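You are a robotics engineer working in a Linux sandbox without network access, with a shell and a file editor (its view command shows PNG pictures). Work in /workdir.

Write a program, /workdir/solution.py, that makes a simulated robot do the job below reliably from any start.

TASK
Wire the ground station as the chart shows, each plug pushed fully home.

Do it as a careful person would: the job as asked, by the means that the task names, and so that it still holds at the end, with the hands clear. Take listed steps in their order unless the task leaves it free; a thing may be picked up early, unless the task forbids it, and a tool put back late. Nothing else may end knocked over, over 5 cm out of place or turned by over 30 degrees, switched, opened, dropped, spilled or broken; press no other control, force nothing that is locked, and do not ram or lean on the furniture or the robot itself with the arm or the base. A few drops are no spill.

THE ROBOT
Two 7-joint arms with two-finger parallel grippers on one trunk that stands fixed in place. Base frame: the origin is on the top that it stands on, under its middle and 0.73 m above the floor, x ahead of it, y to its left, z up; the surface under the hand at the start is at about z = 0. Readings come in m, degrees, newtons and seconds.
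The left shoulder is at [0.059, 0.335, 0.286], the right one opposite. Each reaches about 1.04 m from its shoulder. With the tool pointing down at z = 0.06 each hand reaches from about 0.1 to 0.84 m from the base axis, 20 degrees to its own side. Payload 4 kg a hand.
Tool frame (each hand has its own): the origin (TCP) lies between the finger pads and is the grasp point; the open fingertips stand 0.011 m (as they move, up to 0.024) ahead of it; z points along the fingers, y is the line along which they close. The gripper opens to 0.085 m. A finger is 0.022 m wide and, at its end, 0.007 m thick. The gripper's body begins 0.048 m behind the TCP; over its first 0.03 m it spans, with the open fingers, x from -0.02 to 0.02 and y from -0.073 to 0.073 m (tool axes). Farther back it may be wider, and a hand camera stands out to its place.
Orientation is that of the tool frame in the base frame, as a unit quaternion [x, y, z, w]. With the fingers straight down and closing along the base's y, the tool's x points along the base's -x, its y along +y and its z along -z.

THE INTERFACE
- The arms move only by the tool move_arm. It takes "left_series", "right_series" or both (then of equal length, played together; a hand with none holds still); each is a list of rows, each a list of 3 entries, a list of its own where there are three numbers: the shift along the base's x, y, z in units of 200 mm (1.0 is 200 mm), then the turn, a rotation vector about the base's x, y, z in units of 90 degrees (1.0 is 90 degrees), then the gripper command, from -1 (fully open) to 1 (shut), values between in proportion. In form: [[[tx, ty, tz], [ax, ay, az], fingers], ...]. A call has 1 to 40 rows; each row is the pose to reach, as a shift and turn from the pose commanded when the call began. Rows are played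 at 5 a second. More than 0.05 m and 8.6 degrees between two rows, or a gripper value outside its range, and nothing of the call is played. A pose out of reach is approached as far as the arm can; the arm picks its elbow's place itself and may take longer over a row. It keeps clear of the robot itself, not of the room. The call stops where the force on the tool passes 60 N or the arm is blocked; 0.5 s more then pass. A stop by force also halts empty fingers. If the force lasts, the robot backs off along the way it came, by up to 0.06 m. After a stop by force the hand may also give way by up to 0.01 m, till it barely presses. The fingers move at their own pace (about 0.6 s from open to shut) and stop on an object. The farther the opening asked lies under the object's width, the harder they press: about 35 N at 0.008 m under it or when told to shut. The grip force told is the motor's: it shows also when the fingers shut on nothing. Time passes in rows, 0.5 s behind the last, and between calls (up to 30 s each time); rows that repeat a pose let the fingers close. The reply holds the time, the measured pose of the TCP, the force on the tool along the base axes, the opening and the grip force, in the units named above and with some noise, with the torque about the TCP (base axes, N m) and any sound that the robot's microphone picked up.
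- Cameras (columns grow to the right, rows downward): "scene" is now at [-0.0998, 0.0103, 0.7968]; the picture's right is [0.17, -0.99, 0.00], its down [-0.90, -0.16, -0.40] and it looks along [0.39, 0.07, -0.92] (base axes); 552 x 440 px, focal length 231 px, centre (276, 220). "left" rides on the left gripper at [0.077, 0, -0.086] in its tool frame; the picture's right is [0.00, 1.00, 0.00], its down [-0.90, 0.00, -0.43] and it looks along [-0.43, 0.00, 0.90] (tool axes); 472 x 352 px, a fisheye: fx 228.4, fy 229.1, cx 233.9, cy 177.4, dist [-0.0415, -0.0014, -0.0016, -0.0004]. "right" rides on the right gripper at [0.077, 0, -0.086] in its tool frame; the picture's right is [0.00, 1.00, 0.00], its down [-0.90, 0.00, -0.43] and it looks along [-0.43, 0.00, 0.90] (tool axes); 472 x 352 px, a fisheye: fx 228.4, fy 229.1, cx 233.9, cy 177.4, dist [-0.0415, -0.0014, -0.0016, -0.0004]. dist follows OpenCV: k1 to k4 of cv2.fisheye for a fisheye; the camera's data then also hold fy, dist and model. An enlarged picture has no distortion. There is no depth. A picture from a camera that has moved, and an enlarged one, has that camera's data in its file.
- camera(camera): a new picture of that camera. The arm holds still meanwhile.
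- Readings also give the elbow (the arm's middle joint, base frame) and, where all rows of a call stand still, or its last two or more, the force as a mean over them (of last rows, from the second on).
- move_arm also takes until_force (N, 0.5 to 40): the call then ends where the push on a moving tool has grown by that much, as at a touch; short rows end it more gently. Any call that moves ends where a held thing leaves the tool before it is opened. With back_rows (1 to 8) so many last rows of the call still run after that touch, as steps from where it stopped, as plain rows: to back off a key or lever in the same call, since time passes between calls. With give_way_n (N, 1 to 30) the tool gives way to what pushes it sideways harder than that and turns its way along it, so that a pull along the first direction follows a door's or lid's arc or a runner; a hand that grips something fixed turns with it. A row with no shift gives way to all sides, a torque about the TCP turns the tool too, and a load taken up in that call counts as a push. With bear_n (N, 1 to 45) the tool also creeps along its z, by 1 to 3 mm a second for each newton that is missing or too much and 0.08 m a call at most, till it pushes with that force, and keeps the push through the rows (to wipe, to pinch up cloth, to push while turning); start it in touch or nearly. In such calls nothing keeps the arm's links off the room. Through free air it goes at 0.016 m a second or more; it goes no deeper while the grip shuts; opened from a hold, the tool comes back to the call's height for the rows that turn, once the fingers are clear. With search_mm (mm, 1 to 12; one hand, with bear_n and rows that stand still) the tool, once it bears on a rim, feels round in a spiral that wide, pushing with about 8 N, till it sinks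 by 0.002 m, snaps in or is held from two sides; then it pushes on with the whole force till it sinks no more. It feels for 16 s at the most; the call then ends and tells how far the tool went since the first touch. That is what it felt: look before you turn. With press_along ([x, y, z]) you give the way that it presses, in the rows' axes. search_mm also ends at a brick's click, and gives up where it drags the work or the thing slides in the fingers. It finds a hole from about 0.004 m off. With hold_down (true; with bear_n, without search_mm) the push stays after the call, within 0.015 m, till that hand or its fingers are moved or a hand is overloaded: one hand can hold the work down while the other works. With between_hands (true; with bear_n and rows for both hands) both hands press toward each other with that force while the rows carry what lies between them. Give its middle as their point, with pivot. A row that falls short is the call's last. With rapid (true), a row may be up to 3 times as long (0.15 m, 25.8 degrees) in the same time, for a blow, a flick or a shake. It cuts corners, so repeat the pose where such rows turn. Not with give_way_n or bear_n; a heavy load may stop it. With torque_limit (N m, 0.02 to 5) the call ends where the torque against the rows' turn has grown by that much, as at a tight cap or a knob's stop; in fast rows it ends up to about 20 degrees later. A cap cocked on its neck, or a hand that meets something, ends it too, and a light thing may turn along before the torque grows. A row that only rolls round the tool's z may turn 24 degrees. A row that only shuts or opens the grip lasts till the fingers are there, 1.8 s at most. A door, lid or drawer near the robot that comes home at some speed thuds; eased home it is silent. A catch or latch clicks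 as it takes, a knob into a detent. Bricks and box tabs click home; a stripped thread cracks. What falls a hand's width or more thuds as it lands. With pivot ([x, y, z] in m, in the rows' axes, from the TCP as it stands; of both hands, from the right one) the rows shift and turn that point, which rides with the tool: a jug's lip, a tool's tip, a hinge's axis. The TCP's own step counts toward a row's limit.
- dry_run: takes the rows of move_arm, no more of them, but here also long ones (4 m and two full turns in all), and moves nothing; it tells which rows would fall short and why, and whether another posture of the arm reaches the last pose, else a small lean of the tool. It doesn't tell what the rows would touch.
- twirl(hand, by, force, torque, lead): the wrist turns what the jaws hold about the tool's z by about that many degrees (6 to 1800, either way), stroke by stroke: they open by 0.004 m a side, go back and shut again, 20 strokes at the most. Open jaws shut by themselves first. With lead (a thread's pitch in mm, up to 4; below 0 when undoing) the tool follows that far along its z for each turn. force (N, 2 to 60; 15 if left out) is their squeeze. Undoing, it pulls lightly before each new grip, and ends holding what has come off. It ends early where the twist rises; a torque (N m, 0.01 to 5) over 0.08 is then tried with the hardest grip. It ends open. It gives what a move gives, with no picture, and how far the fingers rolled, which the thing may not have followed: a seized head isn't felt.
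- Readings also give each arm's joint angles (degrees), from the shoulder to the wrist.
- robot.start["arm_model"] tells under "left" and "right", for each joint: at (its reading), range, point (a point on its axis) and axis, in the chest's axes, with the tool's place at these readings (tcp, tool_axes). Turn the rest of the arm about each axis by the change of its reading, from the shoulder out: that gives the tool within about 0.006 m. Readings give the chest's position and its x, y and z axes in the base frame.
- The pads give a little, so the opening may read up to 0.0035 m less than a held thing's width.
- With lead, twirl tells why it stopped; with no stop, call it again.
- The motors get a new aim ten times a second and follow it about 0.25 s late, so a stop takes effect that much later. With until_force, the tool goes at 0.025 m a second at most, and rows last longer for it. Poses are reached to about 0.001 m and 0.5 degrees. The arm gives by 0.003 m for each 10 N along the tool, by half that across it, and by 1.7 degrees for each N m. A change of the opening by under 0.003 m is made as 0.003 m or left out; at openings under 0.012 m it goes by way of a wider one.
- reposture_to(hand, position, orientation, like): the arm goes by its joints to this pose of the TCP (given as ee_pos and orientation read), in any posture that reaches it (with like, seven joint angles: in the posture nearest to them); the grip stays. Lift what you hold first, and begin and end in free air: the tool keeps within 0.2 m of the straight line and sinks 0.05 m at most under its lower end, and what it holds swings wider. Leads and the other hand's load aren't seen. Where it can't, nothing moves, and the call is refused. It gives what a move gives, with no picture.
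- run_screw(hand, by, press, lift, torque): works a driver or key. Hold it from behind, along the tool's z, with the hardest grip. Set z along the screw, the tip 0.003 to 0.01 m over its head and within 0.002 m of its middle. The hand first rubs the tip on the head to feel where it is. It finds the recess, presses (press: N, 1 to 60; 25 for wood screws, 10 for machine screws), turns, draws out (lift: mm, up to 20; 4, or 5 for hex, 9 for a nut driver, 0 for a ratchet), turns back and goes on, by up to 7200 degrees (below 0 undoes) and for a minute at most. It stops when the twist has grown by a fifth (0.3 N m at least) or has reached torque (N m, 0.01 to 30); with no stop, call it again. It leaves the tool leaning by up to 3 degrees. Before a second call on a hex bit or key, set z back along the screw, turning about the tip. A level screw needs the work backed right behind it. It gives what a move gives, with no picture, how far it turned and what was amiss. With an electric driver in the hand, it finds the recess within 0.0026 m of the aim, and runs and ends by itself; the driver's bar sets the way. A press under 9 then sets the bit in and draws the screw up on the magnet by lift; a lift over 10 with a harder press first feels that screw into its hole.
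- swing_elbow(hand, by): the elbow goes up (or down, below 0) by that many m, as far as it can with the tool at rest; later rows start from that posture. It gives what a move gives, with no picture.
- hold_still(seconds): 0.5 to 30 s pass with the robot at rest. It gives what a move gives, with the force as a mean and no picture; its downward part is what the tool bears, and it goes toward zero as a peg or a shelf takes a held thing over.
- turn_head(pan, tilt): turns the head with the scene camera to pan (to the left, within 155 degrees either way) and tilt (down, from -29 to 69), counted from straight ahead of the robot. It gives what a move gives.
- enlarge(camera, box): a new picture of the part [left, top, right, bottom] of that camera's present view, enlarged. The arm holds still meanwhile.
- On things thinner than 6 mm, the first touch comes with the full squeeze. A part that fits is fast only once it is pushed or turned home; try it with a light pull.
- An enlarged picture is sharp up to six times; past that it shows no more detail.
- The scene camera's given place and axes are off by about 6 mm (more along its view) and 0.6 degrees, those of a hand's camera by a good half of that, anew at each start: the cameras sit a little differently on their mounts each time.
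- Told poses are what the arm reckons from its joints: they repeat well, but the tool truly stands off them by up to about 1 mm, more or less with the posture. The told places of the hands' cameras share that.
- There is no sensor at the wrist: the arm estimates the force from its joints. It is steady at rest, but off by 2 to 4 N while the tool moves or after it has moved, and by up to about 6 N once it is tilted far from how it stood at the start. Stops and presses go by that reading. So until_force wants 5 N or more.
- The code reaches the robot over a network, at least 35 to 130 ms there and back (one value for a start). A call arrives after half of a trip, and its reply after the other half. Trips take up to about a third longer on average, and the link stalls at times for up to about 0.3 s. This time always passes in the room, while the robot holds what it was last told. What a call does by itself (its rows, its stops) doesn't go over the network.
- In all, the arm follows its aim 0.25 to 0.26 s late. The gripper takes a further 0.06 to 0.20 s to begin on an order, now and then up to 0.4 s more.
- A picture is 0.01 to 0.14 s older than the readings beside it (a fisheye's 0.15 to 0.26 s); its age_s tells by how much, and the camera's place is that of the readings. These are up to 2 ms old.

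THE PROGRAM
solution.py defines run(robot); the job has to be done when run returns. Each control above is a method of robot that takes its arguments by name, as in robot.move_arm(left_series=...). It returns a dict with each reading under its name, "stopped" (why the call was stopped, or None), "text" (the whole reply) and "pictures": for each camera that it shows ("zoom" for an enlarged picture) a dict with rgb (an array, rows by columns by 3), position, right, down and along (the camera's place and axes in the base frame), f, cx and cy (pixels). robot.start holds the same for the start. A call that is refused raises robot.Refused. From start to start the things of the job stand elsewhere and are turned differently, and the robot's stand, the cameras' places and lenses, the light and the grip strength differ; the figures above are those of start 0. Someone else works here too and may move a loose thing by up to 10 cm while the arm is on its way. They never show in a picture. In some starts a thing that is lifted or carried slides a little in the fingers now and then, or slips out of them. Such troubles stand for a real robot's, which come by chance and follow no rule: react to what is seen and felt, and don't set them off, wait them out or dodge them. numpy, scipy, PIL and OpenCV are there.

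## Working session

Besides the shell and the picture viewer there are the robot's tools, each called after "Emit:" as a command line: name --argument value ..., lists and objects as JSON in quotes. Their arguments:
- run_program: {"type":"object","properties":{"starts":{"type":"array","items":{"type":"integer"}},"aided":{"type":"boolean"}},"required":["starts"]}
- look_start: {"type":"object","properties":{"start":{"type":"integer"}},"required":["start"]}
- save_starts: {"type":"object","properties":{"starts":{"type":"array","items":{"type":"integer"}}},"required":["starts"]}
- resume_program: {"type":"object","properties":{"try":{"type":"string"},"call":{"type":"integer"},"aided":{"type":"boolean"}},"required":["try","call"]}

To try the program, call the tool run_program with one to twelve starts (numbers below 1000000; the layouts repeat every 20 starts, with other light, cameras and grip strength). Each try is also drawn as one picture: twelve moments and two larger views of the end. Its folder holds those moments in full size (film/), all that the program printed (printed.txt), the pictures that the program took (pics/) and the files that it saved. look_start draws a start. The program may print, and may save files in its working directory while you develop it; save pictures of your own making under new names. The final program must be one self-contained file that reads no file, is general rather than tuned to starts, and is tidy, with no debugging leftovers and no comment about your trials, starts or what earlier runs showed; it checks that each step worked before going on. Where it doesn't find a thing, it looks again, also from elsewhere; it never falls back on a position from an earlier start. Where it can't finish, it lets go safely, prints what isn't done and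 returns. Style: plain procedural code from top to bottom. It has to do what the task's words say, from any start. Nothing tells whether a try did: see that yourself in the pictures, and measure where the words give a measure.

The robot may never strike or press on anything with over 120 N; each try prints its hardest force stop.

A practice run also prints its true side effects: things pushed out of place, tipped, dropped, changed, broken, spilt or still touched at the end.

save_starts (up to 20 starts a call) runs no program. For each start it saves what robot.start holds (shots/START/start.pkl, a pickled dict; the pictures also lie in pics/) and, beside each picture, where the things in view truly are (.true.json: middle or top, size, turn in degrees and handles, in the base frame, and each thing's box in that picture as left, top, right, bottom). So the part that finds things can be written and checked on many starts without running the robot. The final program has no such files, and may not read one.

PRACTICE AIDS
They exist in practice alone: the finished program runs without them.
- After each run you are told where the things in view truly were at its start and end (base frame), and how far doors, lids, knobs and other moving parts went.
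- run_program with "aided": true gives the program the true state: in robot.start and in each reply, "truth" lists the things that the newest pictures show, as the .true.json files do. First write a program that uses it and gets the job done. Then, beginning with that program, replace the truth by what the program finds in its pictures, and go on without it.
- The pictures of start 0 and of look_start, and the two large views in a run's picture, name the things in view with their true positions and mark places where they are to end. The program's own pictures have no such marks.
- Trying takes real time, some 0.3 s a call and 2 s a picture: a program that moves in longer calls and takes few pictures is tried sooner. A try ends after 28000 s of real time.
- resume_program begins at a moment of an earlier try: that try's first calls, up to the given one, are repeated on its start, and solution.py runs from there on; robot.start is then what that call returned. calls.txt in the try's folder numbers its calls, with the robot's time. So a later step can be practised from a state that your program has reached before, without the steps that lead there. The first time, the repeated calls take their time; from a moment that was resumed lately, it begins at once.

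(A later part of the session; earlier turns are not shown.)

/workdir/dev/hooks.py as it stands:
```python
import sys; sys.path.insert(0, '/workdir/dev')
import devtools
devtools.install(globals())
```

```bash
cd /workdir && cat dev/p8_act.py dev/p9_main.py
```

```text
# ---------------------------------------------------------------- looking at the leads

def sight_plug(bot, hand, plug):
    """The plug as the hand camera finds it near its expected place, or None. One on the table may clearly point the other way."""
    view = close_view(bot, hand, plug['centre'], plug['heading'], 0.045)
    seen, reverse = (fit_plug(view, plug['colour'], plug['centre'], plug['heading'] + np.radians(np.arange(-12, 13, 4) + turn), 0.01)
                     for turn in (0, 180))
    if plug['socket'] is None and reverse['score'] > seen['score'] + 0.08:
        seen = reverse
    seen = fit_plug(view, plug['colour'], seen['centre'], seen['heading'] + np.radians(np.arange(-6, 6.1, 1)), 0.005)
    return seen if seen['score'] > 0.45 else None


def check_seat(bot, hand, socket):
    """Looks with a hand that hovers over a socket whether its plug is fully home, and notes it. Gives the plug, if any."""
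    station = bot['stations'][hand]
    seen = sight_plug(bot, hand, seated_plug(station, socket))
    bot['home'].discard(socket)
    if seen is not None and to_station(station, seen['centre'])[0] > -BODY_END - 0.0022:
        bot['home'].add(socket)
    return [] if seen is None else [dict(seen, socket=socket)]


def hover_at(bot, poses, height):
    """Brings a hand to whichever of the poses is easiest to reach. Gives that hand, or None."""
    for hand, pose in sorted(itertools.product(bot['stations'], poses), key=lambda option: strain(bot, *option))[:6]:
        park(bot, other_hand(hand))
        way = way_over(present_pose(bot, hand), pose, height)
        if in_reach(bot, hand, way) and arrive(bot, hand, way):
            return hand
    return None


def visit_seat(bot, socket):
    pose = raised(seat_pose(bot, socket), HOVER)
    hand = hover_at(bot, [pose], pose[2])
    return [] if hand is None else check_seat(bot, hand, socket)


def plugs_from_above(bot, place, known):
    """The plugs around a place on the table that a hand camera shows besides the known ones."""
    station = bot['station']
    point = to_base(station, *np.clip(to_station(station, place), [-0.34, -0.38], [-0.03, 0.34]), BODY_SIDE)
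    poses = [at_height(make_pose(point + 0.04 * heading_vector(angle), angle), 0.17) for angle in np.radians(np.arange(0, 360, 45))]
    hand = hover_at(bot, [pose for pose in poses if to_station(station, pose[:3])[0] < -0.05], TRAVEL_HEIGHT)
    return [] if hand is None else further_plugs(close_view(bot, hand, point, present_pose(bot, hand)[3], 0.1), station, known, 0.55)


def likely_places(bot, leads, plugs):
    """Where to look for the plugs that the leads lack: at faint finds, earlier places and guesses, or all over."""
    seen = [plug for plug in all_plugs(leads) if plug['score']]
    places = []
    for plug in plugs + all_plugs(bot['leads']) + all_plugs(leads):
        alike = [other['centre'] for other in seen if other['colour'] == plug['colour']]
        if (len(alike) < SOCKET_COLOURS.count(plug['colour']) and plug['socket'] is None
                and all(np.linalg.norm(plug['centre'] - centre) > 0.015 for centre in alike)
                and all(np.linalg.norm(plug['centre'] - centre) > 0.05 for centre in places)):
            places.append(plug['centre'])
    if len(leads) < len(bot['pairs']) or bot['idle'] % 4 == 3:
        places += [to_base(bot['station'], u, v) for u in (-0.1, -0.26) for v in np.linspace(-0.32, 0.32, 5)]
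    return places


def look_at_leads(bot):
    """Finds the plugs, in sockets or loose, and which belong together. What the head misses, a hand looks for."""
    for hand in HANDS:
        park(bot, hand)
    station = bot['station']
    corners = to_base(station, [0.05, 0.05, -0.38, -0.38], [0.42, -0.46, 0.42, -0.46])
    view = top_view(head_pictures(bot, corners, 0.0009), to_base(station, 0.1, 0.44, 0.004), station['yaw'], (520, 940), 0.001)
    plugs = seated_plugs(view, station)
    for socket in filled_sockets(bot) - set(sockets_of(plugs)):
        plugs += visit_seat(bot, socket)
    plugs += [pointing_as_before(view, plug, bot['leads']) for plug in further_plugs(view, station, plugs, 0.45)]
    leads = sort_into_leads(view, plugs, bot['leads'])
    for place in likely_places(bot, leads, plugs):
        seen = [plug for plug in all_plugs(leads) if plug['score']]
        found = plugs_from_above(bot, place, seen) if len(seen) < len(SOCKET_V) else []
        if found:
            leads = sort_into_leads(view, seen + found, bot['leads'])
    for hand in HANDS:
        park(bot, hand)
    bot.update(view=view, leads=leads, bulky=view['points'][::8, ::8][bulky_things(view)[::8, ::8]])
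    bot['home'] &= filled_sockets(bot)


# ---------------------------------------------------------------- taking, shifting and plugging in

def sight_grasp(bot, step):
    """Corrects the step's grasp by the hand camera. Tells whether the lead still lies there."""
    grasp, plug = step['grasp'], step['plug']
    if grasp['part'] != 'cord':
        seen = sight_plug(bot, grasp['hand'], plug)
        if seen is None:
            return False
        turn = wrap(seen['heading'] - plug['heading'])
        grasp.update(point=plug_grasp(seen, along=grasp['along'])['point'], heading=grasp['heading'] + turn)
        plug.update(centre=seen['centre'], heading=seen['heading'])
        return abs(turn) < np.pi / 2
    view = close_view(bot, grasp['hand'], grasp['point'], grasp['heading'], 0.045)
    middles = grasp['point'] + np.outer(np.arange(-0.005, 0.0051, 0.0005), heading_vector(grasp['heading'] + np.pi / 2))
    points = middles[:, None] + np.outer(np.linspace(-0.008, 0.008, 9), heading_vector(grasp['heading']))
    tint = ndimage.gaussian_filter1d(view_values(view, view['maps'][plug['colour']], points).mean(1), 2)
    grasp['point'] = middles[tint.argmax()]
    return tint.max() > 0.5


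def sight_hold(bot, hand, colour, hold):
    """How the plug now sits in the fingers, by where its cord, boot and body end in the picture, or None."""
    now, step = present_pose(bot, hand), 0.0002
    turn, pivot = turn_of(now), held_point(hold, -GRASP_BACK)
    picture = hand_picture(bot, hand, now[:3] + turn.apply(pivot), 0.032)
    eye = turn.inv().apply(picture['position'] - now[:3])
    x, y = np.meshgrid(np.arange(-0.05, 0.04, step), np.linspace(-0.001, 0.001, 5))
    rgb = resample([picture], now[:3] + np.stack([x, y, 0 * x + pivot[2]], -1) @ turn.as_matrix().T)[0]
    changes = -ndimage.gaussian_filter1d(colour_maps(rgb)[colour].mean(0), 2.5, order=1)
    slide, pitch = (grid.ravel() for grid in np.meshgrid(np.arange(-0.008, 0.008, 0.0001), np.radians(np.arange(-30, 30.1, 0.5))))
    holds = {'centre': pivot + np.outer(slide, [1, 0, 0]), 'pitch': pitch}
    scores = 0
    for along, above, change in PLUG_EDGES:
        rays = held_point(holds, along + GRASP_BACK, above) - eye
        scores = scores + change * np.interp(eye[0] + rays[:, 0] * (pivot[2] - eye[2]) / rays[:, 2], x[0], changes)
    best = scores.argmax()
    if scores[best] < 0.2:
        return None
    seen = {'centre': holds['centre'][best], 'pitch': pitch[best] - np.clip(pitch[best], *PITCH_DOUBT)}
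    return dict(seen, centre=held_point(seen, GRASP_BACK), slide=slide[best])


def holds_anything(bot, hand):
    return bot['readings'][hand + '_gripper_width'] > 0.001


def holds_body(bot, hand):
    return 0.0095 < bot['readings'][hand + '_gripper_width'] < 0.0145


def let_go(bot, hand, opening=NARROW_OPENING):
    """Opens the fingers and draws them off what they held."""
    set_fingers(bot, hand, opening)
    return arrive(bot, hand, [raised(present_pose(bot, hand), HOVER)], 0.02, 0.004)


def take(bot, step):
    """Comes over the grasp, looks again, goes down and shuts. Tells whether the fingers hold what they should."""
    grasp, hand = step['grasp'], step['grasp']['hand']
    aim_fingers(bot, hand, grasp['opening'])
    if not arrive(bot, hand, way_over(present_pose(bot, hand), raised(grasp_pose(grasp), HOVER))) or not sight_grasp(bot, step):
        return False
    pose = grasp_pose(grasp)
    if not arrive(bot, hand, [raised(pose, 0.016)], 0.02, 0.0018):
        return False
    move(bot, hand, [pose], 0.004, until_force=8)
    if present_pose(bot, hand)[2] < pose[2] + 0.003:
        width = set_fingers(bot, hand, 0.0)
        if holds_body(bot, hand) if grasp['part'] == 'body' else width < 0.0062:
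            return True
    let_go(bot, hand, grasp['opening'])
    return False


def put_down(bot, step, way, target):
    """Carries what is held along the way toward the target as far as its cord allows, lowers it and lets go."""
    hand, start = step['grasp']['hand'], present_pose(bot, step['grasp']['hand'])
    if not arrive(bot, hand, way + [raised(target, 0.018)], 0.02, 0.004, until_force=12):
        target = at_height(present_pose(bot, hand), target[2])
    if holds_anything(bot, hand):
        move(bot, hand, [raised(target, 0.002)], 0.004, until_force=8)
    let_go(bot, hand, step['grasp']['opening'] + 0.004)
    plug = step['plug']
    plug.update(centre=plug['centre'] + target[:3] - start[:3], heading=plug['heading'] + target[3] - start[3])


def shift(bot, step):
    put_down(bot, step, [raised(present_pose(bot, step['grasp']['hand']), 0.018)], step['target'])


def lay_aside(bot, step, hold):
    """Lays the held plug on a free place near the hand, to be taken anew."""
    hand, plug = step['grasp']['hand'], step['plug']
    now = present_pose(bot, hand)
    plug.update(centre=now[:3] + turn_of(now).apply(hold['centre']), heading=now[3])
    nearby = {'shift': (BODY_SIDE - plug['centre'][2]) * UP - 0.05 * heading_vector(bot['station']['yaw']), 'turn': 0.0}
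    best = next(iter(resting_places(bot, step['lead'], plug, [hand])), nearby)
    target = make_pose(now[:3] + best['shift'], now[3] + best['turn'], now[4:])
    put_down(bot, step, way_over(now, target, CARRY_HEIGHT)[:2], target)


def snapped(replies):
    return any('snap' in str(reply.get('heard')) for reply in replies)


def push_home(bot, hand, socket, hold, search):
    """Pushes the held plug in, with search after feeling for the hole. Tells whether it went all the way."""
    ahead, seat = heading_vector(bot['stations'][hand]['yaw']), socket_pose(bot, hand, socket, 0.0, hold)
    replies = []
    for force in (7, 25, 36) if search else (20, 30, 40):
        beyond = shifted(present_pose(bot, hand) if replies else seat, 0.055 * ahead)
        replies.append(move(bot, hand, [beyond], 0.003, until_force=force))
        if force < 10:
            replies.append(play(bot, hand, still_rows(bot, hand), bear_n=20, search_mm=5, press_along=ahead.tolist()))
        gap = (seat - present_pose(bot, hand))[:3] @ ahead
        if snapped(replies) or gap < 0.0005 or (gap > 0.008 and force > 10):
            break
    return snapped(replies) or gap < 0.002


def bring_in(bot, step, hold):
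    """Carries the held plug to the step's socket and pushes it in, unless it has come to sit askew in the fingers."""
    hand, socket, colour = step['grasp']['hand'], step['socket'], step['plug']['colour']
    way = way_over(present_pose(bot, hand), socket_pose(bot, hand, socket, LOOK_GAP, hold), CARRY_HEIGHT)
    if not arrive(bot, hand, way, 0.03, 0.004, until_force=18):
        return False
    leeway = 1 + 0.5 * bot['missed'].count((hand, socket))
    for search in (False, True):
        seen = sight_hold(bot, hand, colour, hold) if holds_body(bot, hand) else None
        if seen is None or abs(seen['pitch']) > 0.14 * leeway or abs(seen['slide']) > 0.0035 * leeway:
            return False
        if not arrive(bot, hand, [socket_pose(bot, hand, socket, PIN_LENGTHS[colour] + 0.005, seen)], 0.01):
            return False
        if push_home(bot, hand, socket, seen, search):
            return True
        arrive(bot, hand, [socket_pose(bot, hand, socket, LOOK_GAP, seen)], 0.005, 0.004)
    return False


def plug_in(bot, step):
    """Puts the held plug into the step's socket or, failing that, on the table. Tells whether it is home."""
    hand, socket, plug = step['grasp']['hand'], step['socket'], step['plug']
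    hold = hold_of(present_pose(bot, hand), plug)
    if plug['socket'] == socket:
        push_home(bot, hand, socket, hold, False)
    if plug['socket'] == socket or bring_in(bot, step, hold):
        plug.update(seated_plug(bot['station'], socket))
        let_go(bot, hand)
        check_seat(bot, hand, socket)
    elif holds_anything(bot, hand):
        lay_aside(bot, step, hold)
    else:
        let_go(bot, hand)
    if socket not in bot['home']:
        bot['missed'].append((hand, socket))
    return socket in bot['home']


# ---------------------------------------------------------------- the job

def get_ready(bot):
    """Finds the station, reads the chart and sets the cameras right. Gives what is amiss, or None."""
    bot['station'] = locate_station(bot)
    if bot['station'] is None:
        return 'The station was not found.'
    for hand in HANDS:
        choose_wrist(bot, hand)
        park(bot, hand)
    bot['pairs'] = look_at_chart(bot)
    if bot['pairs'] is None:
        return 'The chart could not be read.'
    for turn, hand in itertools.product((0.0, 0.5), HANDS):
        if hand not in bot['stations']:
            arrive(bot, hand, [park_pose(bot, hand) + make_pose(-0.1 * turn * UP, SIDES[hand] * turn)])
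            station = measure_station(bot, hand) if correct_hand_camera(bot, hand) else None
            if station is not None:
                bot['stations'][hand] = station
    if not bot['stations']:
        return 'Neither hand camera found the sockets.'
    bot['station'] = next(iter(bot['stations'].values()))
    for extra_pan in (0, 15, -15):
        face_leads(bot, extra_pan)
        if correct_head_camera(bot):
            return None
    return 'The head camera did not find the sockets again.'


def missing_pairs(bot):
    wired = [sockets_of(lead) for lead in bot['leads']]
    return [pair for pair in bot['pairs'] if pair not in wired or not set(pair) <= bot['home']]


def wire_up(bot):
    """Looks and takes one step at a time, until all is wired or nothing helps any more."""
    for _ in range(90):
        look_at_leads(bot)
        if not missing_pairs(bot):
            for socket in range(len(SOCKET_V)):
                visit_seat(bot, socket)
        if not missing_pairs(bot) or bot['idle'] > 24:
            return
        step = next_step(bot)
        bot['idle'] += 1
        if step is None:
            face_leads(bot, 15 * (-1) ** bot['idle'])
        elif not take(bot, step):
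            bot['failed'].append(step['grasp'])
        elif step['socket'] is None:
            shift(bot, step)
        elif plug_in(bot, step):
            bot['idle'] = 0


def clear_hands(bot):
    """Lowers and lets go whatever is still held, and takes both hands away."""
    for hand in HANDS:
        if bot['fingers'][hand] == 1:
            move(bot, hand, [at_height(present_pose(bot, hand), FINGERTIP + 0.004)], 0.004, until_force=8)
            let_go(bot, hand)
        park(bot, hand)


def run(robot):
    bot = {'robot': robot, 'readings': dict(robot.start), 'fingers': dict.fromkeys(HANDS, -1.0),
           'flipped': {hand: robot.start[hand + '_joint angles'][5] < 0 for hand in HANDS},
           'errors': {camera: np.zeros(6) for camera in HANDS + ('scene',)},
           'stations': {}, 'leads': [], 'home': set(), 'failed': [], 'missed': [], 'idle': 0}
    try:
        amiss = get_ready(bot)
    except robot.Refused as refusal:
        amiss = f'A call was refused: {refusal}'
    if amiss:
        print(amiss, 'Nothing is wired.')
        return
    try:
        wire_up(bot)
    except robot.Refused as refusal:
        print('A call was refused:', refusal)
    clear_hands(bot)
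    for a, b in missing_pairs(bot):
        print(f'Not done: the {COLOUR_NAMES[SOCKET_COLOURS[a]]} lead between sockets {a + 1} and {b + 1} from the left.')
    if not missing_pairs(bot):
        print('All leads are wired as the chart shows, and every plug is home.')
```

```bash
cd /workdir && cat tmp/d4.py; echo ------; cat tmp/d2.py; echo -----; python tmp/d4.py 018; python tmp/d2.py 018
```

```text
import sys, pickle, glob, re; sys.path.insert(0,'/workdir/dev')
from core import *
np.set_printoptions(precision=1, suppress=True)
for d in sorted(glob.glob('runs/%s_*'%sys.argv[1])):
    S=pickle.load(open(sorted(glob.glob(d+'/*look.pkl'))[0],'rb'))['stations']
    lines=open(d+'/log.txt').read().split('\n'); out={h:[] for h in HANDS}
    pos=lambda l: np.array(eval(re.search(r'(\[[-0-9., e]+\]) F',l).group(1)))
    for i,l in enumerate(lines):
        m=re.search(r'push_home \[(\w+) (\d) (\w+)',l)
        if m and m.group(3)=='False':
            h,k=m.group(1),int(m.group(2)); j=i+1
            while ' > ' in lines[j]: j+=1
            v=lambda l:(to_station(S[h],pos(l))[1]-SOCKET_V[k])*1000
            snap=any('snap' in x for x in lines[i:j])
            out[h].append('%d:%.1f>%.1f%s%s'%(k,v(lines[i-1]) if ' > ' in lines[i-1] else 0,v(lines[j-1]),'' if snap else 'X','+'*(j-i-2)))
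    print(d[-3:],' | '.join(h[0]+' '+' '.join(out[h]) for h in HANDS))
------
import sys, pickle, glob, re; sys.path.insert(0,'/workdir/dev')
from core import *
np.set_printoptions(precision=1, suppress=True)
for d in sorted(glob.glob('runs/%s_*'%sys.argv[1]+'')):
    f=sorted(glob.glob(d+'/*look.pkl'))[0]; L=pickle.load(open(f,'rb')); S=L['stations']
    diff=[to_station(S['left'], socket_place(S['right'],k))-[0,SOCKET_V[k]] for k in (3,8)] if len(S)==2 else None
    out={h:[] for h in 'lr'}
    for l in open(d+'/log.txt'):
        m=re.search(r'SIGHT (\w) +d \[ *(\S+) +(\S+) *\]',l)
        if m: out[m.group(1)].append([float(m.group(2)),float(m.group(3))])
    print(d[-3:], 'right-left', np.array(diff).ravel()*1000, '| hand-head', {h:(np.median(v,0), np.abs(v).max(0)) for h,v in out.items() if v})
-----
105 l 3:-0.4>-0.2 8:-0.3>-0.3 4:0.6>-0.1 0:0.2>0.2 6:-0.1>0.0 1:0.1>-0.2 2:0.0>-0.2 5:-0.1>0.1 | r 7:-0.3>0.7 9:0.9>0.5
120 l 3:0.2>-0.0 0:0.3>-0.1 4:0.5>0.5 5:0.6>0.1 2:0.1>0.0++ | r 7:0.4>-0.5 6:0.4>0.1 8:-0.4>-0.7 9:-0.7>-0.8 1:-0.1>0.0++
121 l 0:0.3>0.7 4:-0.2>0.8 3:-0.1>0.9 1:0.2>1.0 | r 6:-0.0>-1.6 8:-0.2>-1.7 7:-0.8>-1.3 2:-0.7>-1.1++ 5:0.9>-1.2 9:0.1>-1.8
123 l 3:0.1>-0.1 0:0.2>-0.2 6:-0.3>-0.3 8:-0.1>-0.4 4:-0.0>-0.1 1:-0.1>-0.2 2:0.5>-0.2 5:-1.0>-0.2 | r 7:0.5>0.8 9:0.2>0.5
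126 l 1:-0.9>0.5 2:-0.3>0.5 6:0.3>0.7 0:-0.2>0.8 3:-0.2>0.5 4:0.1>1.0 5:-0.3>0.7 | r 7:0.1>0.6 8:0.6>0.3 9:-0.1>0.2
127 l 0:0.8>0.3 5:0.0>0.3 4:-0.2>0.4 7:0.0>0.5 3:0.0>0.4 2:0.0>0.5 | r 6:-0.1>0.1 9:-0.4>-0.2 8:-0.4>-0.4 1:-0.5>0.2
128 l 0:0.2>0.6 4:0.1>0.7 3:0.9>0.8 5:-0.2>0.7 1:-0.5>0.7 2:0.1>0.7 | r 6:-0.0>-1.0 8:0.5>-1.6 7:-0.2>-0.9 9:-0.1>-1.4 2:1.1>1.9X
131 l 0:-0.1>0.4 6:0.2>-0.1 4:-0.3>0.4 8:-0.5>-0.3 3:-0.4>0.3 7:-0.0>0.2 9:0.0>-0.2 5:0.2>0.4 1:-0.4>0.7 2:-0.3>0.2 | r 
132 l 4:-0.2>1.2 0:-0.2>0.8 3:0.2>0.8 1:0.9>0.8 5:0.5>1.2 9:0.2>1.0 | r 8:0.0>-0.7X 6:0.1>-1.8 7:0.7>-1.7 2:0.0>0.3X
135 l 0:0.2>-0.2 6:-0.1>-0.3 8:0.2>-0.5 4:0.5>-0.5 3:-0.2>-0.8 7:-0.2>-0.2 5:0.0>-0.3 1:0.2>-0.4 2:0.4>-0.1++ | r 9:-0.4>-0.2
139 l 0:0.3>1.5 4:-0.3>1.9 3:0.3>1.7 1:0.0>1.7 9:0.4>1.1 | r 6:0.5>-1.8 8:0.1>-0.4X 7:-0.3>-1.7 2:0.3>-0.2X 5:0.4>-1.7
145 l 3:-0.1>-0.1 8:0.0>-0.1 4:-0.4>-0.1 0:-0.3>-0.2 1:-0.7>-0.3 2:-0.6>-0.2 5:-0.6>0.0 | r 7:0.2>0.1 6:0.4>-0.1 9:-0.0>-0.7
105 right-left [-1.7 -1.1 -1.6 -1.1] | hand-head {'l': (array([-0.8,  1.2]), array([2. , 2.3])), 'r': (array([-0.4, -2.3]), array([2. , 2.5]))}
120 right-left [3.1 1.3 5.4 1.3] | hand-head {'l': (array([ 1.9, -0.6]), array([2.5, 1.4])), 'r': (array([ 4.1, -0.1]), array([5.3, 1.2]))}
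121 right-left [3.1 2.3 2.5 2.3] | hand-head {'l': (array([1.5, 1.1]), array([2. , 1.3])), 'r': (array([1.2, 0.8]), array([2. , 2.9]))}
123 right-left [-1.6 -1.7 -1.4 -1.7] | hand-head {'l': (array([-0.1,  1.9]), array([1.5, 3.6])), 'r': (array([-0.7, -2.3]), array([0.7, 2.4]))}
126 right-left [-2.7 -0.6 -1.8 -0.5] | hand-head {'l': (array([-1.4,  1.1]), array([2.6, 2.1])), 'r': (array([-2.4, -1.4]), array([2.9, 2.1]))}
127 right-left [-5.7  0.6 -4.2  0.6] | hand-head {'l': (array([-1.3,  0.7]), array([2.2, 2.8])), 'r': (array([-1.6,  1.1]), array([5.2, 2. ]))}
128 right-left [0.9 1.6 0.7 1.6] | hand-head {'l': (array([1.8, 2.3]), array([2.6, 3.1])), 'r': (array([1.6, 0.1]), array([2.3, 4.3]))}
131 right-left [-4.  -0.1 -2.1 -0.1] | hand-head {'l': (array([-1.9, -0.3]), array([2.9, 1.8]))}
132 right-left [1.8 2.9 2.5 2.9] | hand-head {'l': (array([ 2.5, -0.1]), array([4.5, 1.3])), 'r': (array([4.2, 0.4]), array([5.2, 1.6]))}
135 right-left [-0.3  0.2  1.7  0.2] | hand-head {'l': (array([ 1.2, -1.2]), array([2. , 6.8])), 'r': (array([3.7, 0.1]), array([4. , 1.1]))}
139 right-left [-0.2  3.6 -0.1  3.6] | hand-head {'l': (array([1.6, 1.8]), array([1.8, 2.6])), 'r': (array([2.7, 2. ]), array([3.3, 3.2]))}
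145 right-left [0.3 0.9 2.  0.9] | hand-head {'l': (array([1.2, 0. ]), array([1.3, 1. ])), 'r': (array([2. , 2.4]), array([2.5, 3.1]))}
```

```bash
cd /workdir && cat dev/build.py; cat dev/lg.sh; cat dev/sum.sh; ls runs/018_start121; grep -n -i "60 N\|force" runs/018_start121/log.txt | head -20
```

```text
"""build.py [dev]: joins the parts into dev/core.py; 'dev' or 'final' also writes solution.py"""
import glob, sys
text = ''.join(open(f).read() for f in sorted(glob.glob('/workdir/dev/p[0-9]_*.py')))
open('/workdir/dev/core.py', 'w').write(text)
if 'final' in sys.argv: open('/workdir/solution.py', 'w').write(text)
if 'dev' in sys.argv: open('/workdir/solution.py', 'w').write(text + '\n\n' + open('/workdir/dev/hooks.py').read())
#!/bin/bash
# lg.sh run from to
awk -v a=$2 -v b=$3 '$1>=a && $1<=b' /workdir/runs/$1*/log.txt | sed -E 's/ E \[[^]]*\]//; s/stopped in row ([0-9]+).*: the force on the tool changed.*/FORCE r\1/; s/  +/ /g' | cut -c1-${4:-210}
#!/bin/bash
# sum.sh run: one line for each noteworthy event
for d in /workdir/runs/$1*; do echo "== $(basename $d): $(grep -c ' STEP ' $d/log.txt) steps, $(tail -1 $d/log.txt | sed -E 's/ +/ /g')"
python - $d/log.txt <<'PY'
import sys, re
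out=[]
for l in open(sys.argv[1]):
    w=l.split()
    if len(w)<3: continue
    if w[2]=='STEP':
        m=re.search(r'STEP (\w) (\S+) (\w)\w+ tips (\S+) open (\d+) lean (\d+) run (\S+) to (\[.*\]|\d)', l)
        if not m: out.append('\n'+w[0]+':none' if 0 else w[0]+':none'); continue
        c,p,h,t,o,lean,run,to=m.groups()
        out.append('%s:%s%s%s%s%s' % (w[0], c, h, '' if lean=='0' else 'L'+lean, '' if run=='body-6' else run, '>'+to if len(to)==1 else '~'))
    elif w[2]=='=' and w[3]=='False' and l[12:14]=='= ': out.append('FAIL')
    elif 'pop' in l or 'thud' in l: out.append('(%s %s)' % (w[0], 'pop' if 'pop' in l else 'thud'))
    elif 'left the tool' in l: out.append('(%s slip)' % w[0])
    elif w[2] in ('lay_aside','plugs_from_above','take_posture'): out.append(w[2][:5])
    elif 'search_mm' in l: out.append('search')
    elif 'REFUSED' in l or 'Error' in l: out.append(l.strip()[:150])
    elif 'blocked' in l or 'passed 60' in l: out.append('(%s hard)' % w[0])
print(' '.join(out))
PY
done
015_hand.pkl
018_hand.pkl
021_hand.pkl
024_hand.pkl
027_hand.pkl
030_hand.pkl
033_hand.pkl
037_hand.pkl
040_hand.pkl
043_hand.pkl
046_hand.pkl
049_hand.pkl
052_hand.pkl
055_hand.pkl
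062_look.pkl
062_look.png
065_hand.pkl
070_hand.pkl
075_hand.pkl
078_look.pkl
078_look.png
081_hand.pkl
091_look.pkl
091_look.png
094_hand.pkl
099_hand.pkl
104_hand.pkl
107_look.pkl
107_look.png
110_hand.pkl
115_hand.pkl
120_hand.pkl
123_look.pkl
123_look.png
126_hand.pkl
136_look.pkl
136_look.png
139_hand.pkl
144_hand.pkl
149_hand.pkl
152_look.pkl
152_look.png
155_hand.pkl
163_look.pkl
163_look.png
166_hand.pkl
171_hand.pkl
176_hand.pkl
180_look.pkl
180_look.png
183_hand.pkl
188_hand.pkl
193_hand.pkl
197_look.pkl
197_look.png
200_hand.pkl
205_hand.pkl
212_hand.pkl
216_look.pkl
216_look.png
219_hand.pkl
224_hand.pkl
229_hand.pkl
233_look.pkl
233_look.png
236_hand.pkl
241_hand.pkl
246_hand.pkl
250_look.pkl
250_look.png
253_hand.pkl
261_look.pkl
261_look.png
264_hand.pkl
274_look.pkl
274_look.png
277_hand.pkl
282_hand.pkl
287_hand.pkl
291_look.pkl
291_look.png
294_hand.pkl
297_hand.pkl
300_hand.pkl
303_hand.pkl
306_hand.pkl
309_hand.pkl
312_hand.pkl
315_hand.pkl
319_hand.pkl
322_hand.pkl
calls.txt
film
film.png
log.txt
pics
printed.txt
solution.py
45:  67   77.2   > l 6 {'until_force': 8} [0.4067, 0.0962, 0.0263] F [-0.1, -0.7, -0.2] w 0.0213 J [33, 39, 0, 111, 1, 29, 52] E [0.29, 0.19, 0.61]    1.5s
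49:  69   90.9   > l 18 {'until_force': 18} [0.4164, 0.2613, 0.0621] F [0.6, -0.5, -0.4] w 0.012 J [-6, 33, -22, 120, 24, 31, 145] E [0.29, 0.36, 0.64]    32.4s
53:  72   95.1     > l 24 {'until_force': 20} [0.4531, 0.2619, 0.0616] F [-2.1, 0.7, -2.1] w 0.012 J [-6, 36, -23, 113, 24, 36, 147] E [0.31, 0.36, 0.63] snap  stopped in row 10 (left hand): the force on the tool changed by as much as was asked; the commanded pose now l 4.9s
66:  83  115.8   > r 5 {'until_force': 8} [0.3973, -0.1305, 0.0274] F [-0.4, -0.1, 1.5] w 0.0123 J [21, 38, -12, 116, 17, 27, 58] E [0.3, -0.24, 0.62]    1.5s
70:  85  120.7   > r 5 {'until_force': 12} [0.355, -0.132, 0.046] F [1.0, 0.1, 0.4] w 0.0053 J [24, 33, -13, 122, 16, 25, 54] E [0.27, -0.24, 0.64]    5.7s
71:  86  122.5   > r 6 {'until_force': 8} [0.3543, -0.1319, 0.0294] F [-0.1, 0.0, 1.8] w 0.0053 J [25, 35, -11, 123, 17, 22, 53] E [0.28, -0.23, 0.63]    2.9s
81:  96  141.5   > r 6 {'until_force': 8} [0.3481, -0.1005, 0.0267] F [-1.2, 1.5, 1.5] w 0.0207 J [29, 37, -12, 121, 19, 23, 47] E [0.28, -0.21, 0.62]    1.9s
85:  98  151.8   > r 16 {'until_force': 18} [0.4198, -0.0674, 0.062] F [-1.5, 0.9, 0.7] w 0.012 J [12, 43, -35, 104, 35, 44, 112] E [0.34, -0.27, 0.6]    16.6s
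89: 101  155.9     > r 24 {'until_force': 20} [0.4544, -0.0691, 0.063] F [-2.1, -1.2, 0.8] w 0.012 J [11, 45, -36, 98, 35, 48, 116] E [0.35, -0.28, 0.58] snap  stopped in row 10 (right hand): the force on the tool changed by as much as was asked; the commanded pose now  4.4s
102: 112  175.2   > r 6 {'until_force': 8} [0.3756, -0.1534, 0.0261] F [-0.9, 0.6, 2.3] w 0.0207 J [15, 37, -17, 122, 26, 23, 34] E [0.3, -0.27, 0.62]    1.4s
106: 114  184.8   > r 18 {'until_force': 18} [0.4201, -0.1888, 0.0623] F [-1.0, 0.5, 2.1] w 0.012 J [-10, 42, -45, 115, 44, 42, 116] E [0.33, -0.39, 0.6]    17.6s
110: 117  189.2     > r 26 {'until_force': 20} [0.4544, -0.1907, 0.0622] F [-3.1, -2.3, -0.1] w 0.012 J [-10, 44, -45, 108, 44, 46, 119] E [0.35, -0.39, 0.59] snap  stopped in row 11 (right hand): the force on the tool changed by as much as was asked; the commanded pose now  8.0s
123: 128  207.5   > l 5 {'until_force': 8} [0.3204, 0.1701, 0.0296] F [0.1, -0.8, 0.0] w 0.0168 J [23, 32, -11, 132, 21, 16, 27] E [0.27, 0.25, 0.64]    1.9s
127: 130  212.1   > l 5 {'until_force': 12} [0.3592, 0.189, 0.047] F [-1.7, -2.3, -1.4] w 0.012 J [13, 31, -15, 127, 20, 23, 35] E [0.28, 0.28, 0.64]    7.7s
128: 131  213.9   > l 6 {'until_force': 8} [0.3592, 0.1882, 0.031] F [-1.0, -0.7, -0.4] w 0.012 J [15, 34, -13, 127, 21, 20, 33] E [0.29, 0.27, 0.64]    4.3s
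138: 141  231.8   > l 6 {'until_force': 8} [0.3572, 0.1923, 0.0262] F [-0.7, -0.4, 0.4] w 0.0207 J [14, 34, -13, 128, 23, 18, 40] E [0.29, 0.28, 0.63]    2.2s
142: 143  245.4   > l 18 {'until_force': 18} [0.4176, 0.0422, 0.062] F [-0.2, -1.4, 0.1] w 0.012 J [12, 46, -42, 101, 40, 48, 106] E [0.36, 0.27, 0.58]    26.5s
146: 146  249.7     > l 26 {'until_force': 20} [0.4541, 0.043, 0.0624] F [-2.7, 0.8, -1.2] w 0.012 J [11, 49, -42, 94, 40, 52, 111] E [0.37, 0.28, 0.56] snap  stopped in row 12 (left hand): the force on the tool changed by as much as was asked; the commanded pose now l 5.3s
159: 157  268.6   > l 5 {'until_force': 8} [0.367, 0.1067, 0.0287] F [-0.1, -0.5, -0.3] w 0.0207 J [18, 39, -24, 118, 33, 28, 27] E [0.31, 0.25, 0.61]    1.6s
160: 158  269.7   > l 3  [0.3672, 0.1033, 0.0323] F [0.7, -0.2, -2.6] w 0.0 J [17, 39, -25, 118, 32, 28, 28] E [0.31, 0.26, 0.61]   stopped in row 1 (left hand): the force on the tool passed its limit at 60 N (the readings are from after the  3.4s
```

```bash
cd /workdir && dev/lg.sh 018_start121 150 235 260
```

```text
 150 257.3 > l 18 [0.3415, 0.5893, 0.22] F [0.8, -1.4, -1.6] w 0.0207 J [-61, 17, -23, 104, 8, 59, 112] 3.2s
 152 257.3 LOOK R (-209,259,93;0.85) (-142,-176,-86;0.83) | R (-104,103,82;0.74) (-194,-326,-99;0.80) | R S0(-1.0,0.69) S6(-1.9,0.70) | Y S8(-1.0,0.65) S4(1.0,0.62) | Y (-176,183,98;0.78) (-153,-249,-73;0.75) 8s
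 153 257.3 STEP R (-104,103,82;0.74) left tips 4.5 open 21 lean 0 run body-6 to 3 cost 1.77 3.5s
 153 257.3 take []
 154 265.2 > l 19 [0.3657, 0.1052, 0.084] F [0.1, -1.1, -0.2] w 0.0207 J [13, 33, -31, 115, 27, 38, 33] 4.5s
 155 265.2 SIGHT l d [0.9 0.7] turn 2 score 0.73
 156 267.0 > l 3 [0.3674, 0.1065, 0.0445] F [-0.3, -0.6, -0.7] w 0.0207 J [16, 37, -26, 118, 31, 30, 29] 1.7s
 157 268.6 > l 5 {'until_force': 8} [0.367, 0.1067, 0.0287] F [-0.1, -0.5, -0.3] w 0.0207 J [18, 39, -24, 118, 33, 28, 27] 1.6s
 158 269.7 > l 3 [0.3672, 0.1033, 0.0323] F [0.7, -0.2, -2.6] w 0.0 J [17, 39, -25, 118, 32, 28, 28] stopped in row 1 (left hand): the force on the tool passed its limit at 60 N (the readings are from after the 3.4s
 159 271.3 > l 3 [0.366, 0.103, 0.0323] F [0.0, -0.5, -1.4] w 0.0207 J [18, 39, -25, 118, 32, 28, 27] 2.8s
 160 272.7 > l 4 [0.3664, 0.1026, 0.0877] F [-0.2, -0.7, -2.8] w 0.0207 J [13, 32, -31, 116, 26, 37, 33] 1.4s
 160 272.7 = False
 161 276.7 > l 17 [0.341, 0.5902, 0.2198] F [-0.2, -0.8, -2.1] w 0.0207 J [-60, 17, -22, 104, 8, 59, 112] 2.3s
 163 276.7 LOOK R (-142,-176,-88;0.83) (-209,259,93;0.85) | R (-120,124,80;0.82) (-191,-310,-107;0.80) | R S0(-1.0,0.69) S6(-1.0,0.65) | Y S4(1.0,0.62) S8(-1.0,0.66) | Y (-176,184,97;0.79) (-151,-250,-79;0.74) 9s
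 164 276.7 STEP R (-120,124,80;0.82) left tips 1.8 open 21 lean 0 run body-6 to 3 cost 1.65 2.2s
 164 276.7 take []
 165 284.6 > l 18 [0.3502, 0.1265, 0.0809] F [-0.3, -1.7, -1.3] w 0.0207 J [11, 31, -31, 120, 28, 34, 35] 2.6s
 166 284.6 SIGHT l d [1.9 1.3] turn -2 score 0.89
 167 286.3 > l 3 [0.3514, 0.1285, 0.0421] F [-0.8, -0.6, -0.5] w 0.0207 J [15, 36, -26, 123, 34, 27, 32] 1.1s
 168 287.9 > l 5 {'until_force': 8} [0.3518, 0.1279, 0.0261] F [0.6, -0.9, -0.1] w 0.0207 J [17, 38, -24, 123, 35, 25, 31] 2.0s
 169 289.5 > l 3 [0.3517, 0.1279, 0.026] F [0.4, -0.7, -0.1] w 0.012 J [17, 38, -24, 123, 35, 25, 31] 2.9s
 169 289.5 = True
 169 289.5 plug_in []
 170 298.2 > l 16 {'until_force': 18} [0.4164, 0.0946, 0.062] F [-0.5, -0.9, 0.0] w 0.012 J [1, 47, -50, 107, 48, 49, 103] 21.9s
 171 298.2 HOLD prior [-6.3 0. 20. ] (array([-5.3, 0. , 20. ]), 'pitch 0.0 slide 1.0')
 172 299.8 > l 4 [0.4388, 0.0941, 0.0621] F [-2.2, -0.9, -1.2] w 0.012 J [0, 49, -50, 104, 48, 51, 105] 2.7s
 172 299.8 push_home [left 3 False]
 173 302.3 > l 24 {'until_force': 20} [0.4531, 0.0951, 0.062] F [-1.8, 0.4, -1.3] w 0.012 J [0, 50, -50, 101, 48, 52, 107] snap FORCE r10
 173 302.3 = True
 174 303.7 > l 3 [0.4533, 0.0942, 0.062] F [-1.4, 0.5, -0.1] w 0.0207 J [0, 50, -50, 101, 48, 52, 107] 1.4s
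 175 305.1 > l 4 [0.4536, 0.0935, 0.1175] F [-0.2, 0.0, -2.2] w 0.0207 J [-2, 45, -54, 99, 43, 58, 111] 0.9s
 176 305.1 SIGHT l S3 d [1.2 0.4] turn 0 score 0.79
 176 305.1 = True
 177 309.5 > l 16 [0.3407, 0.59, 0.2194] F [-0.1, -1.6, -1.6] w 0.0207 J [-74, 20, -41, 104, 15, 61, 105] 2.1s
 178 310.8 > l 0 [0.3409, 0.5896, 0.2195] F [0.0, -0.1, -1.9] w 0.0207 J [-67, 18, -31, 104, 11, 60, 109] 0.6s
 180 310.8 LOOK R (-209,259,93;0.84) (-143,-176,-81;0.81) | R (-183,-285,-105;0.80) S3(1.0,0.59) | R S0(-1.0,0.69) S6(-1.0,0.65) | Y S8(-1.0,0.66) S4(1.0,0.63) | Y (-176,184,95;0.80) (-151,-250,-79;0.75) 7s
 181 310.8 STEP R (-183,-285,-105;0.80) right tips 1.8 open 21 lean 0 run body-6 to 7 cost 0.90 1.6s
 181 310.8 take []
 182 317.3 > r 14 [0.2888, -0.2718, 0.0811] F [-1.4, 0.3, 1.1] w 0.0207 J [-10, 21, -30, 141, 27, 22, 30] 1.9s
 183 317.3 SIGHT r d [0.9 1.9] turn 1 score 0.91
 184 319.0 > r 3 [0.2901, -0.2694, 0.0419] F [-0.9, 0.1, 0.1] w 0.0207 J [2, 27, -15, 144, 39, 11, 20] 1.1s
 185 320.6 > r 5 {'until_force': 8} [0.2897, -0.2701, 0.0265] F [-0.4, 0.3, 0.9] w 0.0207 J [8, 30, -8, 144, 42, 6, 18] 1.2s
 186 322.2 > r 3 [0.2904, -0.27, 0.0269] F [-0.9, -0.1, 0.7] w 0.012 J [8, 30, -8, 144, 42, 6, 18] 1.9s
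 186 322.2 = True
 186 322.2 plug_in []
 187 335.7 > r 20 {'until_force': 18} [0.4194, -0.1187, 0.0624] F [0.0, 1.1, 2.6] w 0.012 J [-3, 48, -53, 109, 51, 49, 103] 31.1s
 188 335.7 HOLD prior [-5.8 -0. 20.9] (array([-7.8, -0. , 20.9]), 'pitch 0.0 slide -2.0')
 189 337.1 > r 3 [0.4398, -0.1203, 0.0625] F [-2.5, 0.6, 0.2] w 0.012 J [-4, 49, -53, 106, 50, 51, 106] 1.9s
 189 337.1 push_home [right 7 False]
 190 339.7 > r 24 {'until_force': 20} [0.4536, -0.1208, 0.0626] F [-1.3, -0.7, -1.3] w 0.012 J [-4, 50, -53, 103, 49, 53, 108] snap FORCE r10
 190 339.7 = True
 191 341.1 > r 3 [0.4533, -0.1199, 0.0635] F [-0.5, 0.1, 0.3] w 0.0207 J [-4, 50, -53, 103, 50, 53, 108] 1.3s
 192 342.5 > r 4 [0.4544, -0.12, 0.1184] F [-1.2, 0.6, -0.5] w 0.0207 J [-7, 45, -57, 100, 44, 59, 112] 1.0s
 193 342.5 SIGHT r S7 d [ 0.4 -0.4] turn 0 score 0.82
 193 342.5 = True
 194 346.8 > r 16 [0.3405, -0.5897, 0.2201] F [-0.5, 0.4, 0.1] w 0.0207 J [-76, 21, -45, 104, 17, 61, 103] 3.1s
 195 348.0 > r 0 [0.3407, -0.589, 0.2198] F [-0.4, 0.0, 0.4] w 0.0207 J [-69, 19, -35, 104, 12, 60, 107] 0.9s
 197 348.0 LOOK R (-209,256,95;0.83) (-134,-178,-88;0.47) | R S3(1.9,0.60) S7(-1.0,0.68) | R S0(-1.0,0.69) S6(-1.0,0.64) | Y S8(-1.0,0.65) S4(1.0,0.63) | Y (-176,185,93;0.78) (-144,-253,-105;0.76) 8s
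 198 348.0 STEP Y (-144,-253,-105;0.76) right tips 1.8 open 21 lean 0 run body-6 to 2 cost 1.90 1.4s
 198 348.0 take []
 199 354.2 > r 15 [0.3293, -0.2397, 0.081] F [-1.6, 0.7, 1.4] w 0.0207 J [-5, 25, -31, 133, 28, 27, 26] 2.1s
 200 354.2 SIGHT r d [0. 0.] turn 5 score 0.86
 201 355.9 > r 3 [0.3284, -0.2399, 0.0426] F [-1.3, 1.3, 1.8] w 0.0207 J [1, 30, -22, 135, 38, 19, 22] 1.0s
 202 357.7 > r 6 {'until_force': 8} [0.3285, -0.2392, 0.026] F [-0.4, 1.2, 1.9] w 0.0207 J [4, 33, -18, 136, 41, 14, 20] 1.1s
 203 359.3 > r 3 [0.3284, -0.2392, 0.0259] F [-0.4, 1.2, 1.9] w 0.012 J [4, 33, -18, 136, 41, 14, 20] 1.9s
 203 359.3 = True
 203 359.3 plug_in []
 204 381.0 > r 20 {'until_force': 18} [0.42, 0.1487, 0.062] F [-0.6, 0.1, 1.2] w 0.012 J [30, 64, -53, 68, 49, 70, 96] 46.4s
 205 381.0 HOLD prior [-6.4 0. 19.9] (array([-6.8, 0. , 20.2]), 'pitch -2.9 slide -0.4')
 206 382.3 > r 3 [0.4351, 0.1478, 0.0614] F [-1.6, 0.6, 0.1] w 0.012 J [30, 63, -51, 69, 51, 68, 96] 2.4s
 206 382.3 push_home [right 2 False]
 207 384.9 > r 26 {'until_force': 20} [0.4483, 0.1471, 0.0618] F [-3.5, -2.4, 1.0] w 0.012 J [30, 64, -51, 66, 51, 69, 98] FORCE r10
 208 387.1 > r 20 {'until_force': 30} [0.4516, 0.1472, 0.0612] F [0.8, 0.4, -2.1] w 0.012 J [30, 65, -51, 64, 50, 71, 101] FORCE r8
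 209 390.9 > r 20 {'until_force': 40} [0.4595, 0.1474, 0.0594] F [-2.1, -0.5, 0.1] w 0.012 J [31, 67, -51, 57, 47, 76, 106] snap FORCE r15
 209 390.9 = True
 210 392.3 > r 3 [0.4593, 0.1477, 0.0595] F [-2.2, 0.0, 0.3] w 0.0207 J [31, 67, -51, 56, 47, 76, 106] 1.1s
 211 393.7 > r 4 [0.4593, 0.1475, 0.1149] F [-1.0, 0.3, 0.1] w 0.0207 J [31, 63, -52, 53, 44, 82, 108] 1.0s
 212 393.7 SIGHT r S2 d [ 0.4 -0.8] turn 0 score 0.82
 212 393.7 = True
 213 399.2 > r 22 [0.3413, -0.5893, 0.2196] F [-1.1, 1.0, 0.4] w 0.0207 J [-76, 21, -45, 104, 17, 61, 103] 2.8s
 214 400.4 > r 0 [0.3413, -0.5892, 0.2198] F [-1.3, 0.7, -0.1] w 0.0207 J [-69, 19, -34, 104, 12, 60, 108] 0.6s
 216 400.4 LOOK R (-211,260,93;0.85) (-137,-154,-105;0.82) | R S3(1.9,0.60) S7(-1.0,0.68) | R S0(-1.0,0.69) S6(-1.0,0.65) | Y S8(-1.0,0.66) S4(1.0,0.63) | Y (-177,185,102;0.79) S2(1.0,0.62) 7s
 217 400.4 STEP Y (-177,185,102;0.79) left tips 4.5 open 17 lean 0 run body-6 to 1 cost 0.75 1.4s
 217 400.4 take []
 218 407.3 > l 17 [0.294, 0.188, 0.0838] F [-1.3, -0.9, -0.7] w 0.0168 J [4, 24, -33, 134, 30, 27, 13] 2.8s
 219 407.3 SIGHT l d [1.8 1.2] turn -1 score 0.90
 220 409.0 > l 3 [0.2951, 0.1881, 0.0453] F [-0.5, -0.1, -0.1] w 0.0168 J [12, 30, -24, 136, 38, 19, 7] 0.8s
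 221 410.8 > l 6 {'until_force': 8} [0.2962, 0.189, 0.0286] F [0.8, -0.2, 0.9] w 0.0168 J [16, 32, -19, 137, 42, 15, 4] 1.4s
 222 412.2 > l 3 [0.2963, 0.189, 0.0287] F [-0.8, -0.5, -0.2] w 0.012 J [15, 32, -19, 137, 42, 14, 4] 1.7s
 222 412.2 = True
 222 412.2 plug_in []
 223 422.5 > l 19 {'until_force': 18} [0.4169, 0.2072, 0.0648] F [-0.6, -2.0, -0.7] w 0.012 J [-19, 47, -57, 116, 54, 48, 108] 24.2s
 224 422.5 HOLD prior [-6.1 0. 22.7] (array([-4.9, 0. , 22.7]), 'pitch 0.0 slide 1.2')
 225 423.9 > l 3 [0.4348, 0.2074, 0.0648] F [-1.6, -0.8, -0.9] w 0.012 J [-19, 48, -57, 114, 54, 50, 110] 2.3s
 225 423.9 push_home [left 1 False]
 226 426.8 > l 26 {'until_force': 20} [0.4534, 0.2082, 0.0642] F [-1.8, -0.7, -2.2] w 0.012 J [-18, 50, -57, 109, 54, 53, 113] snap FORCE r12
 226 426.8 = True
 227 428.4 > l 3 [0.4534, 0.2073, 0.0652] F [-0.7, -0.3, -1.6] w 0.0207 J [-19, 49, -58, 110, 54, 52, 113] 1.6s
 228 429.8 > l 4 [0.4534, 0.2072, 0.1199] F [0.7, -1.1, -3.2] w 0.0207 J [-22, 45, -63, 107, 47, 59, 118] 1.0s
 229 429.8 SIGHT l S1 d [0.8 0.4] turn 0 score 0.82
 229 429.8 = True
 230 434.1 > l 16 [0.3414, 0.5897, 0.2202] F [0.2, -1.5, -1.5] w 0.0207 J [-81, 24, -52, 104, 21, 62, 99] 2.6s
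 231 435.8 > l 0 [0.3414, 0.5897, 0.2199] F [0.2, -1.0, -2.0] w 0.0207 J [-65, 18, -29, 104, 10, 59, 110] 0.9s
 233 435.8 LOOK R (-215,272,93;0.85) (-138,-153,-105;0.82) | R S3(1.9,0.60) S7(-1.0,0.68) | R S0(-1.0,0.69) S6(-1.0,0.65) | Y S8(-1.0,0.65) S4(1.0,0.63) | Y S1(-1.0,0.66) S2(1.0,0.61) 7s
 234 435.8 STEP R (-215,272,93;0.85) right tips 1.8 open 21 lean 0 run body-6 to 5 cost 2.35 1.6s
 234 435.8 take []
 235 445.1 > r 30 [0.2545, 0.2738, 0.0811] F [-0.6, -0.1, 1.0] w 0.0207 J [50, 69, -63, 57, 58, 80, 173] 3.8s
```

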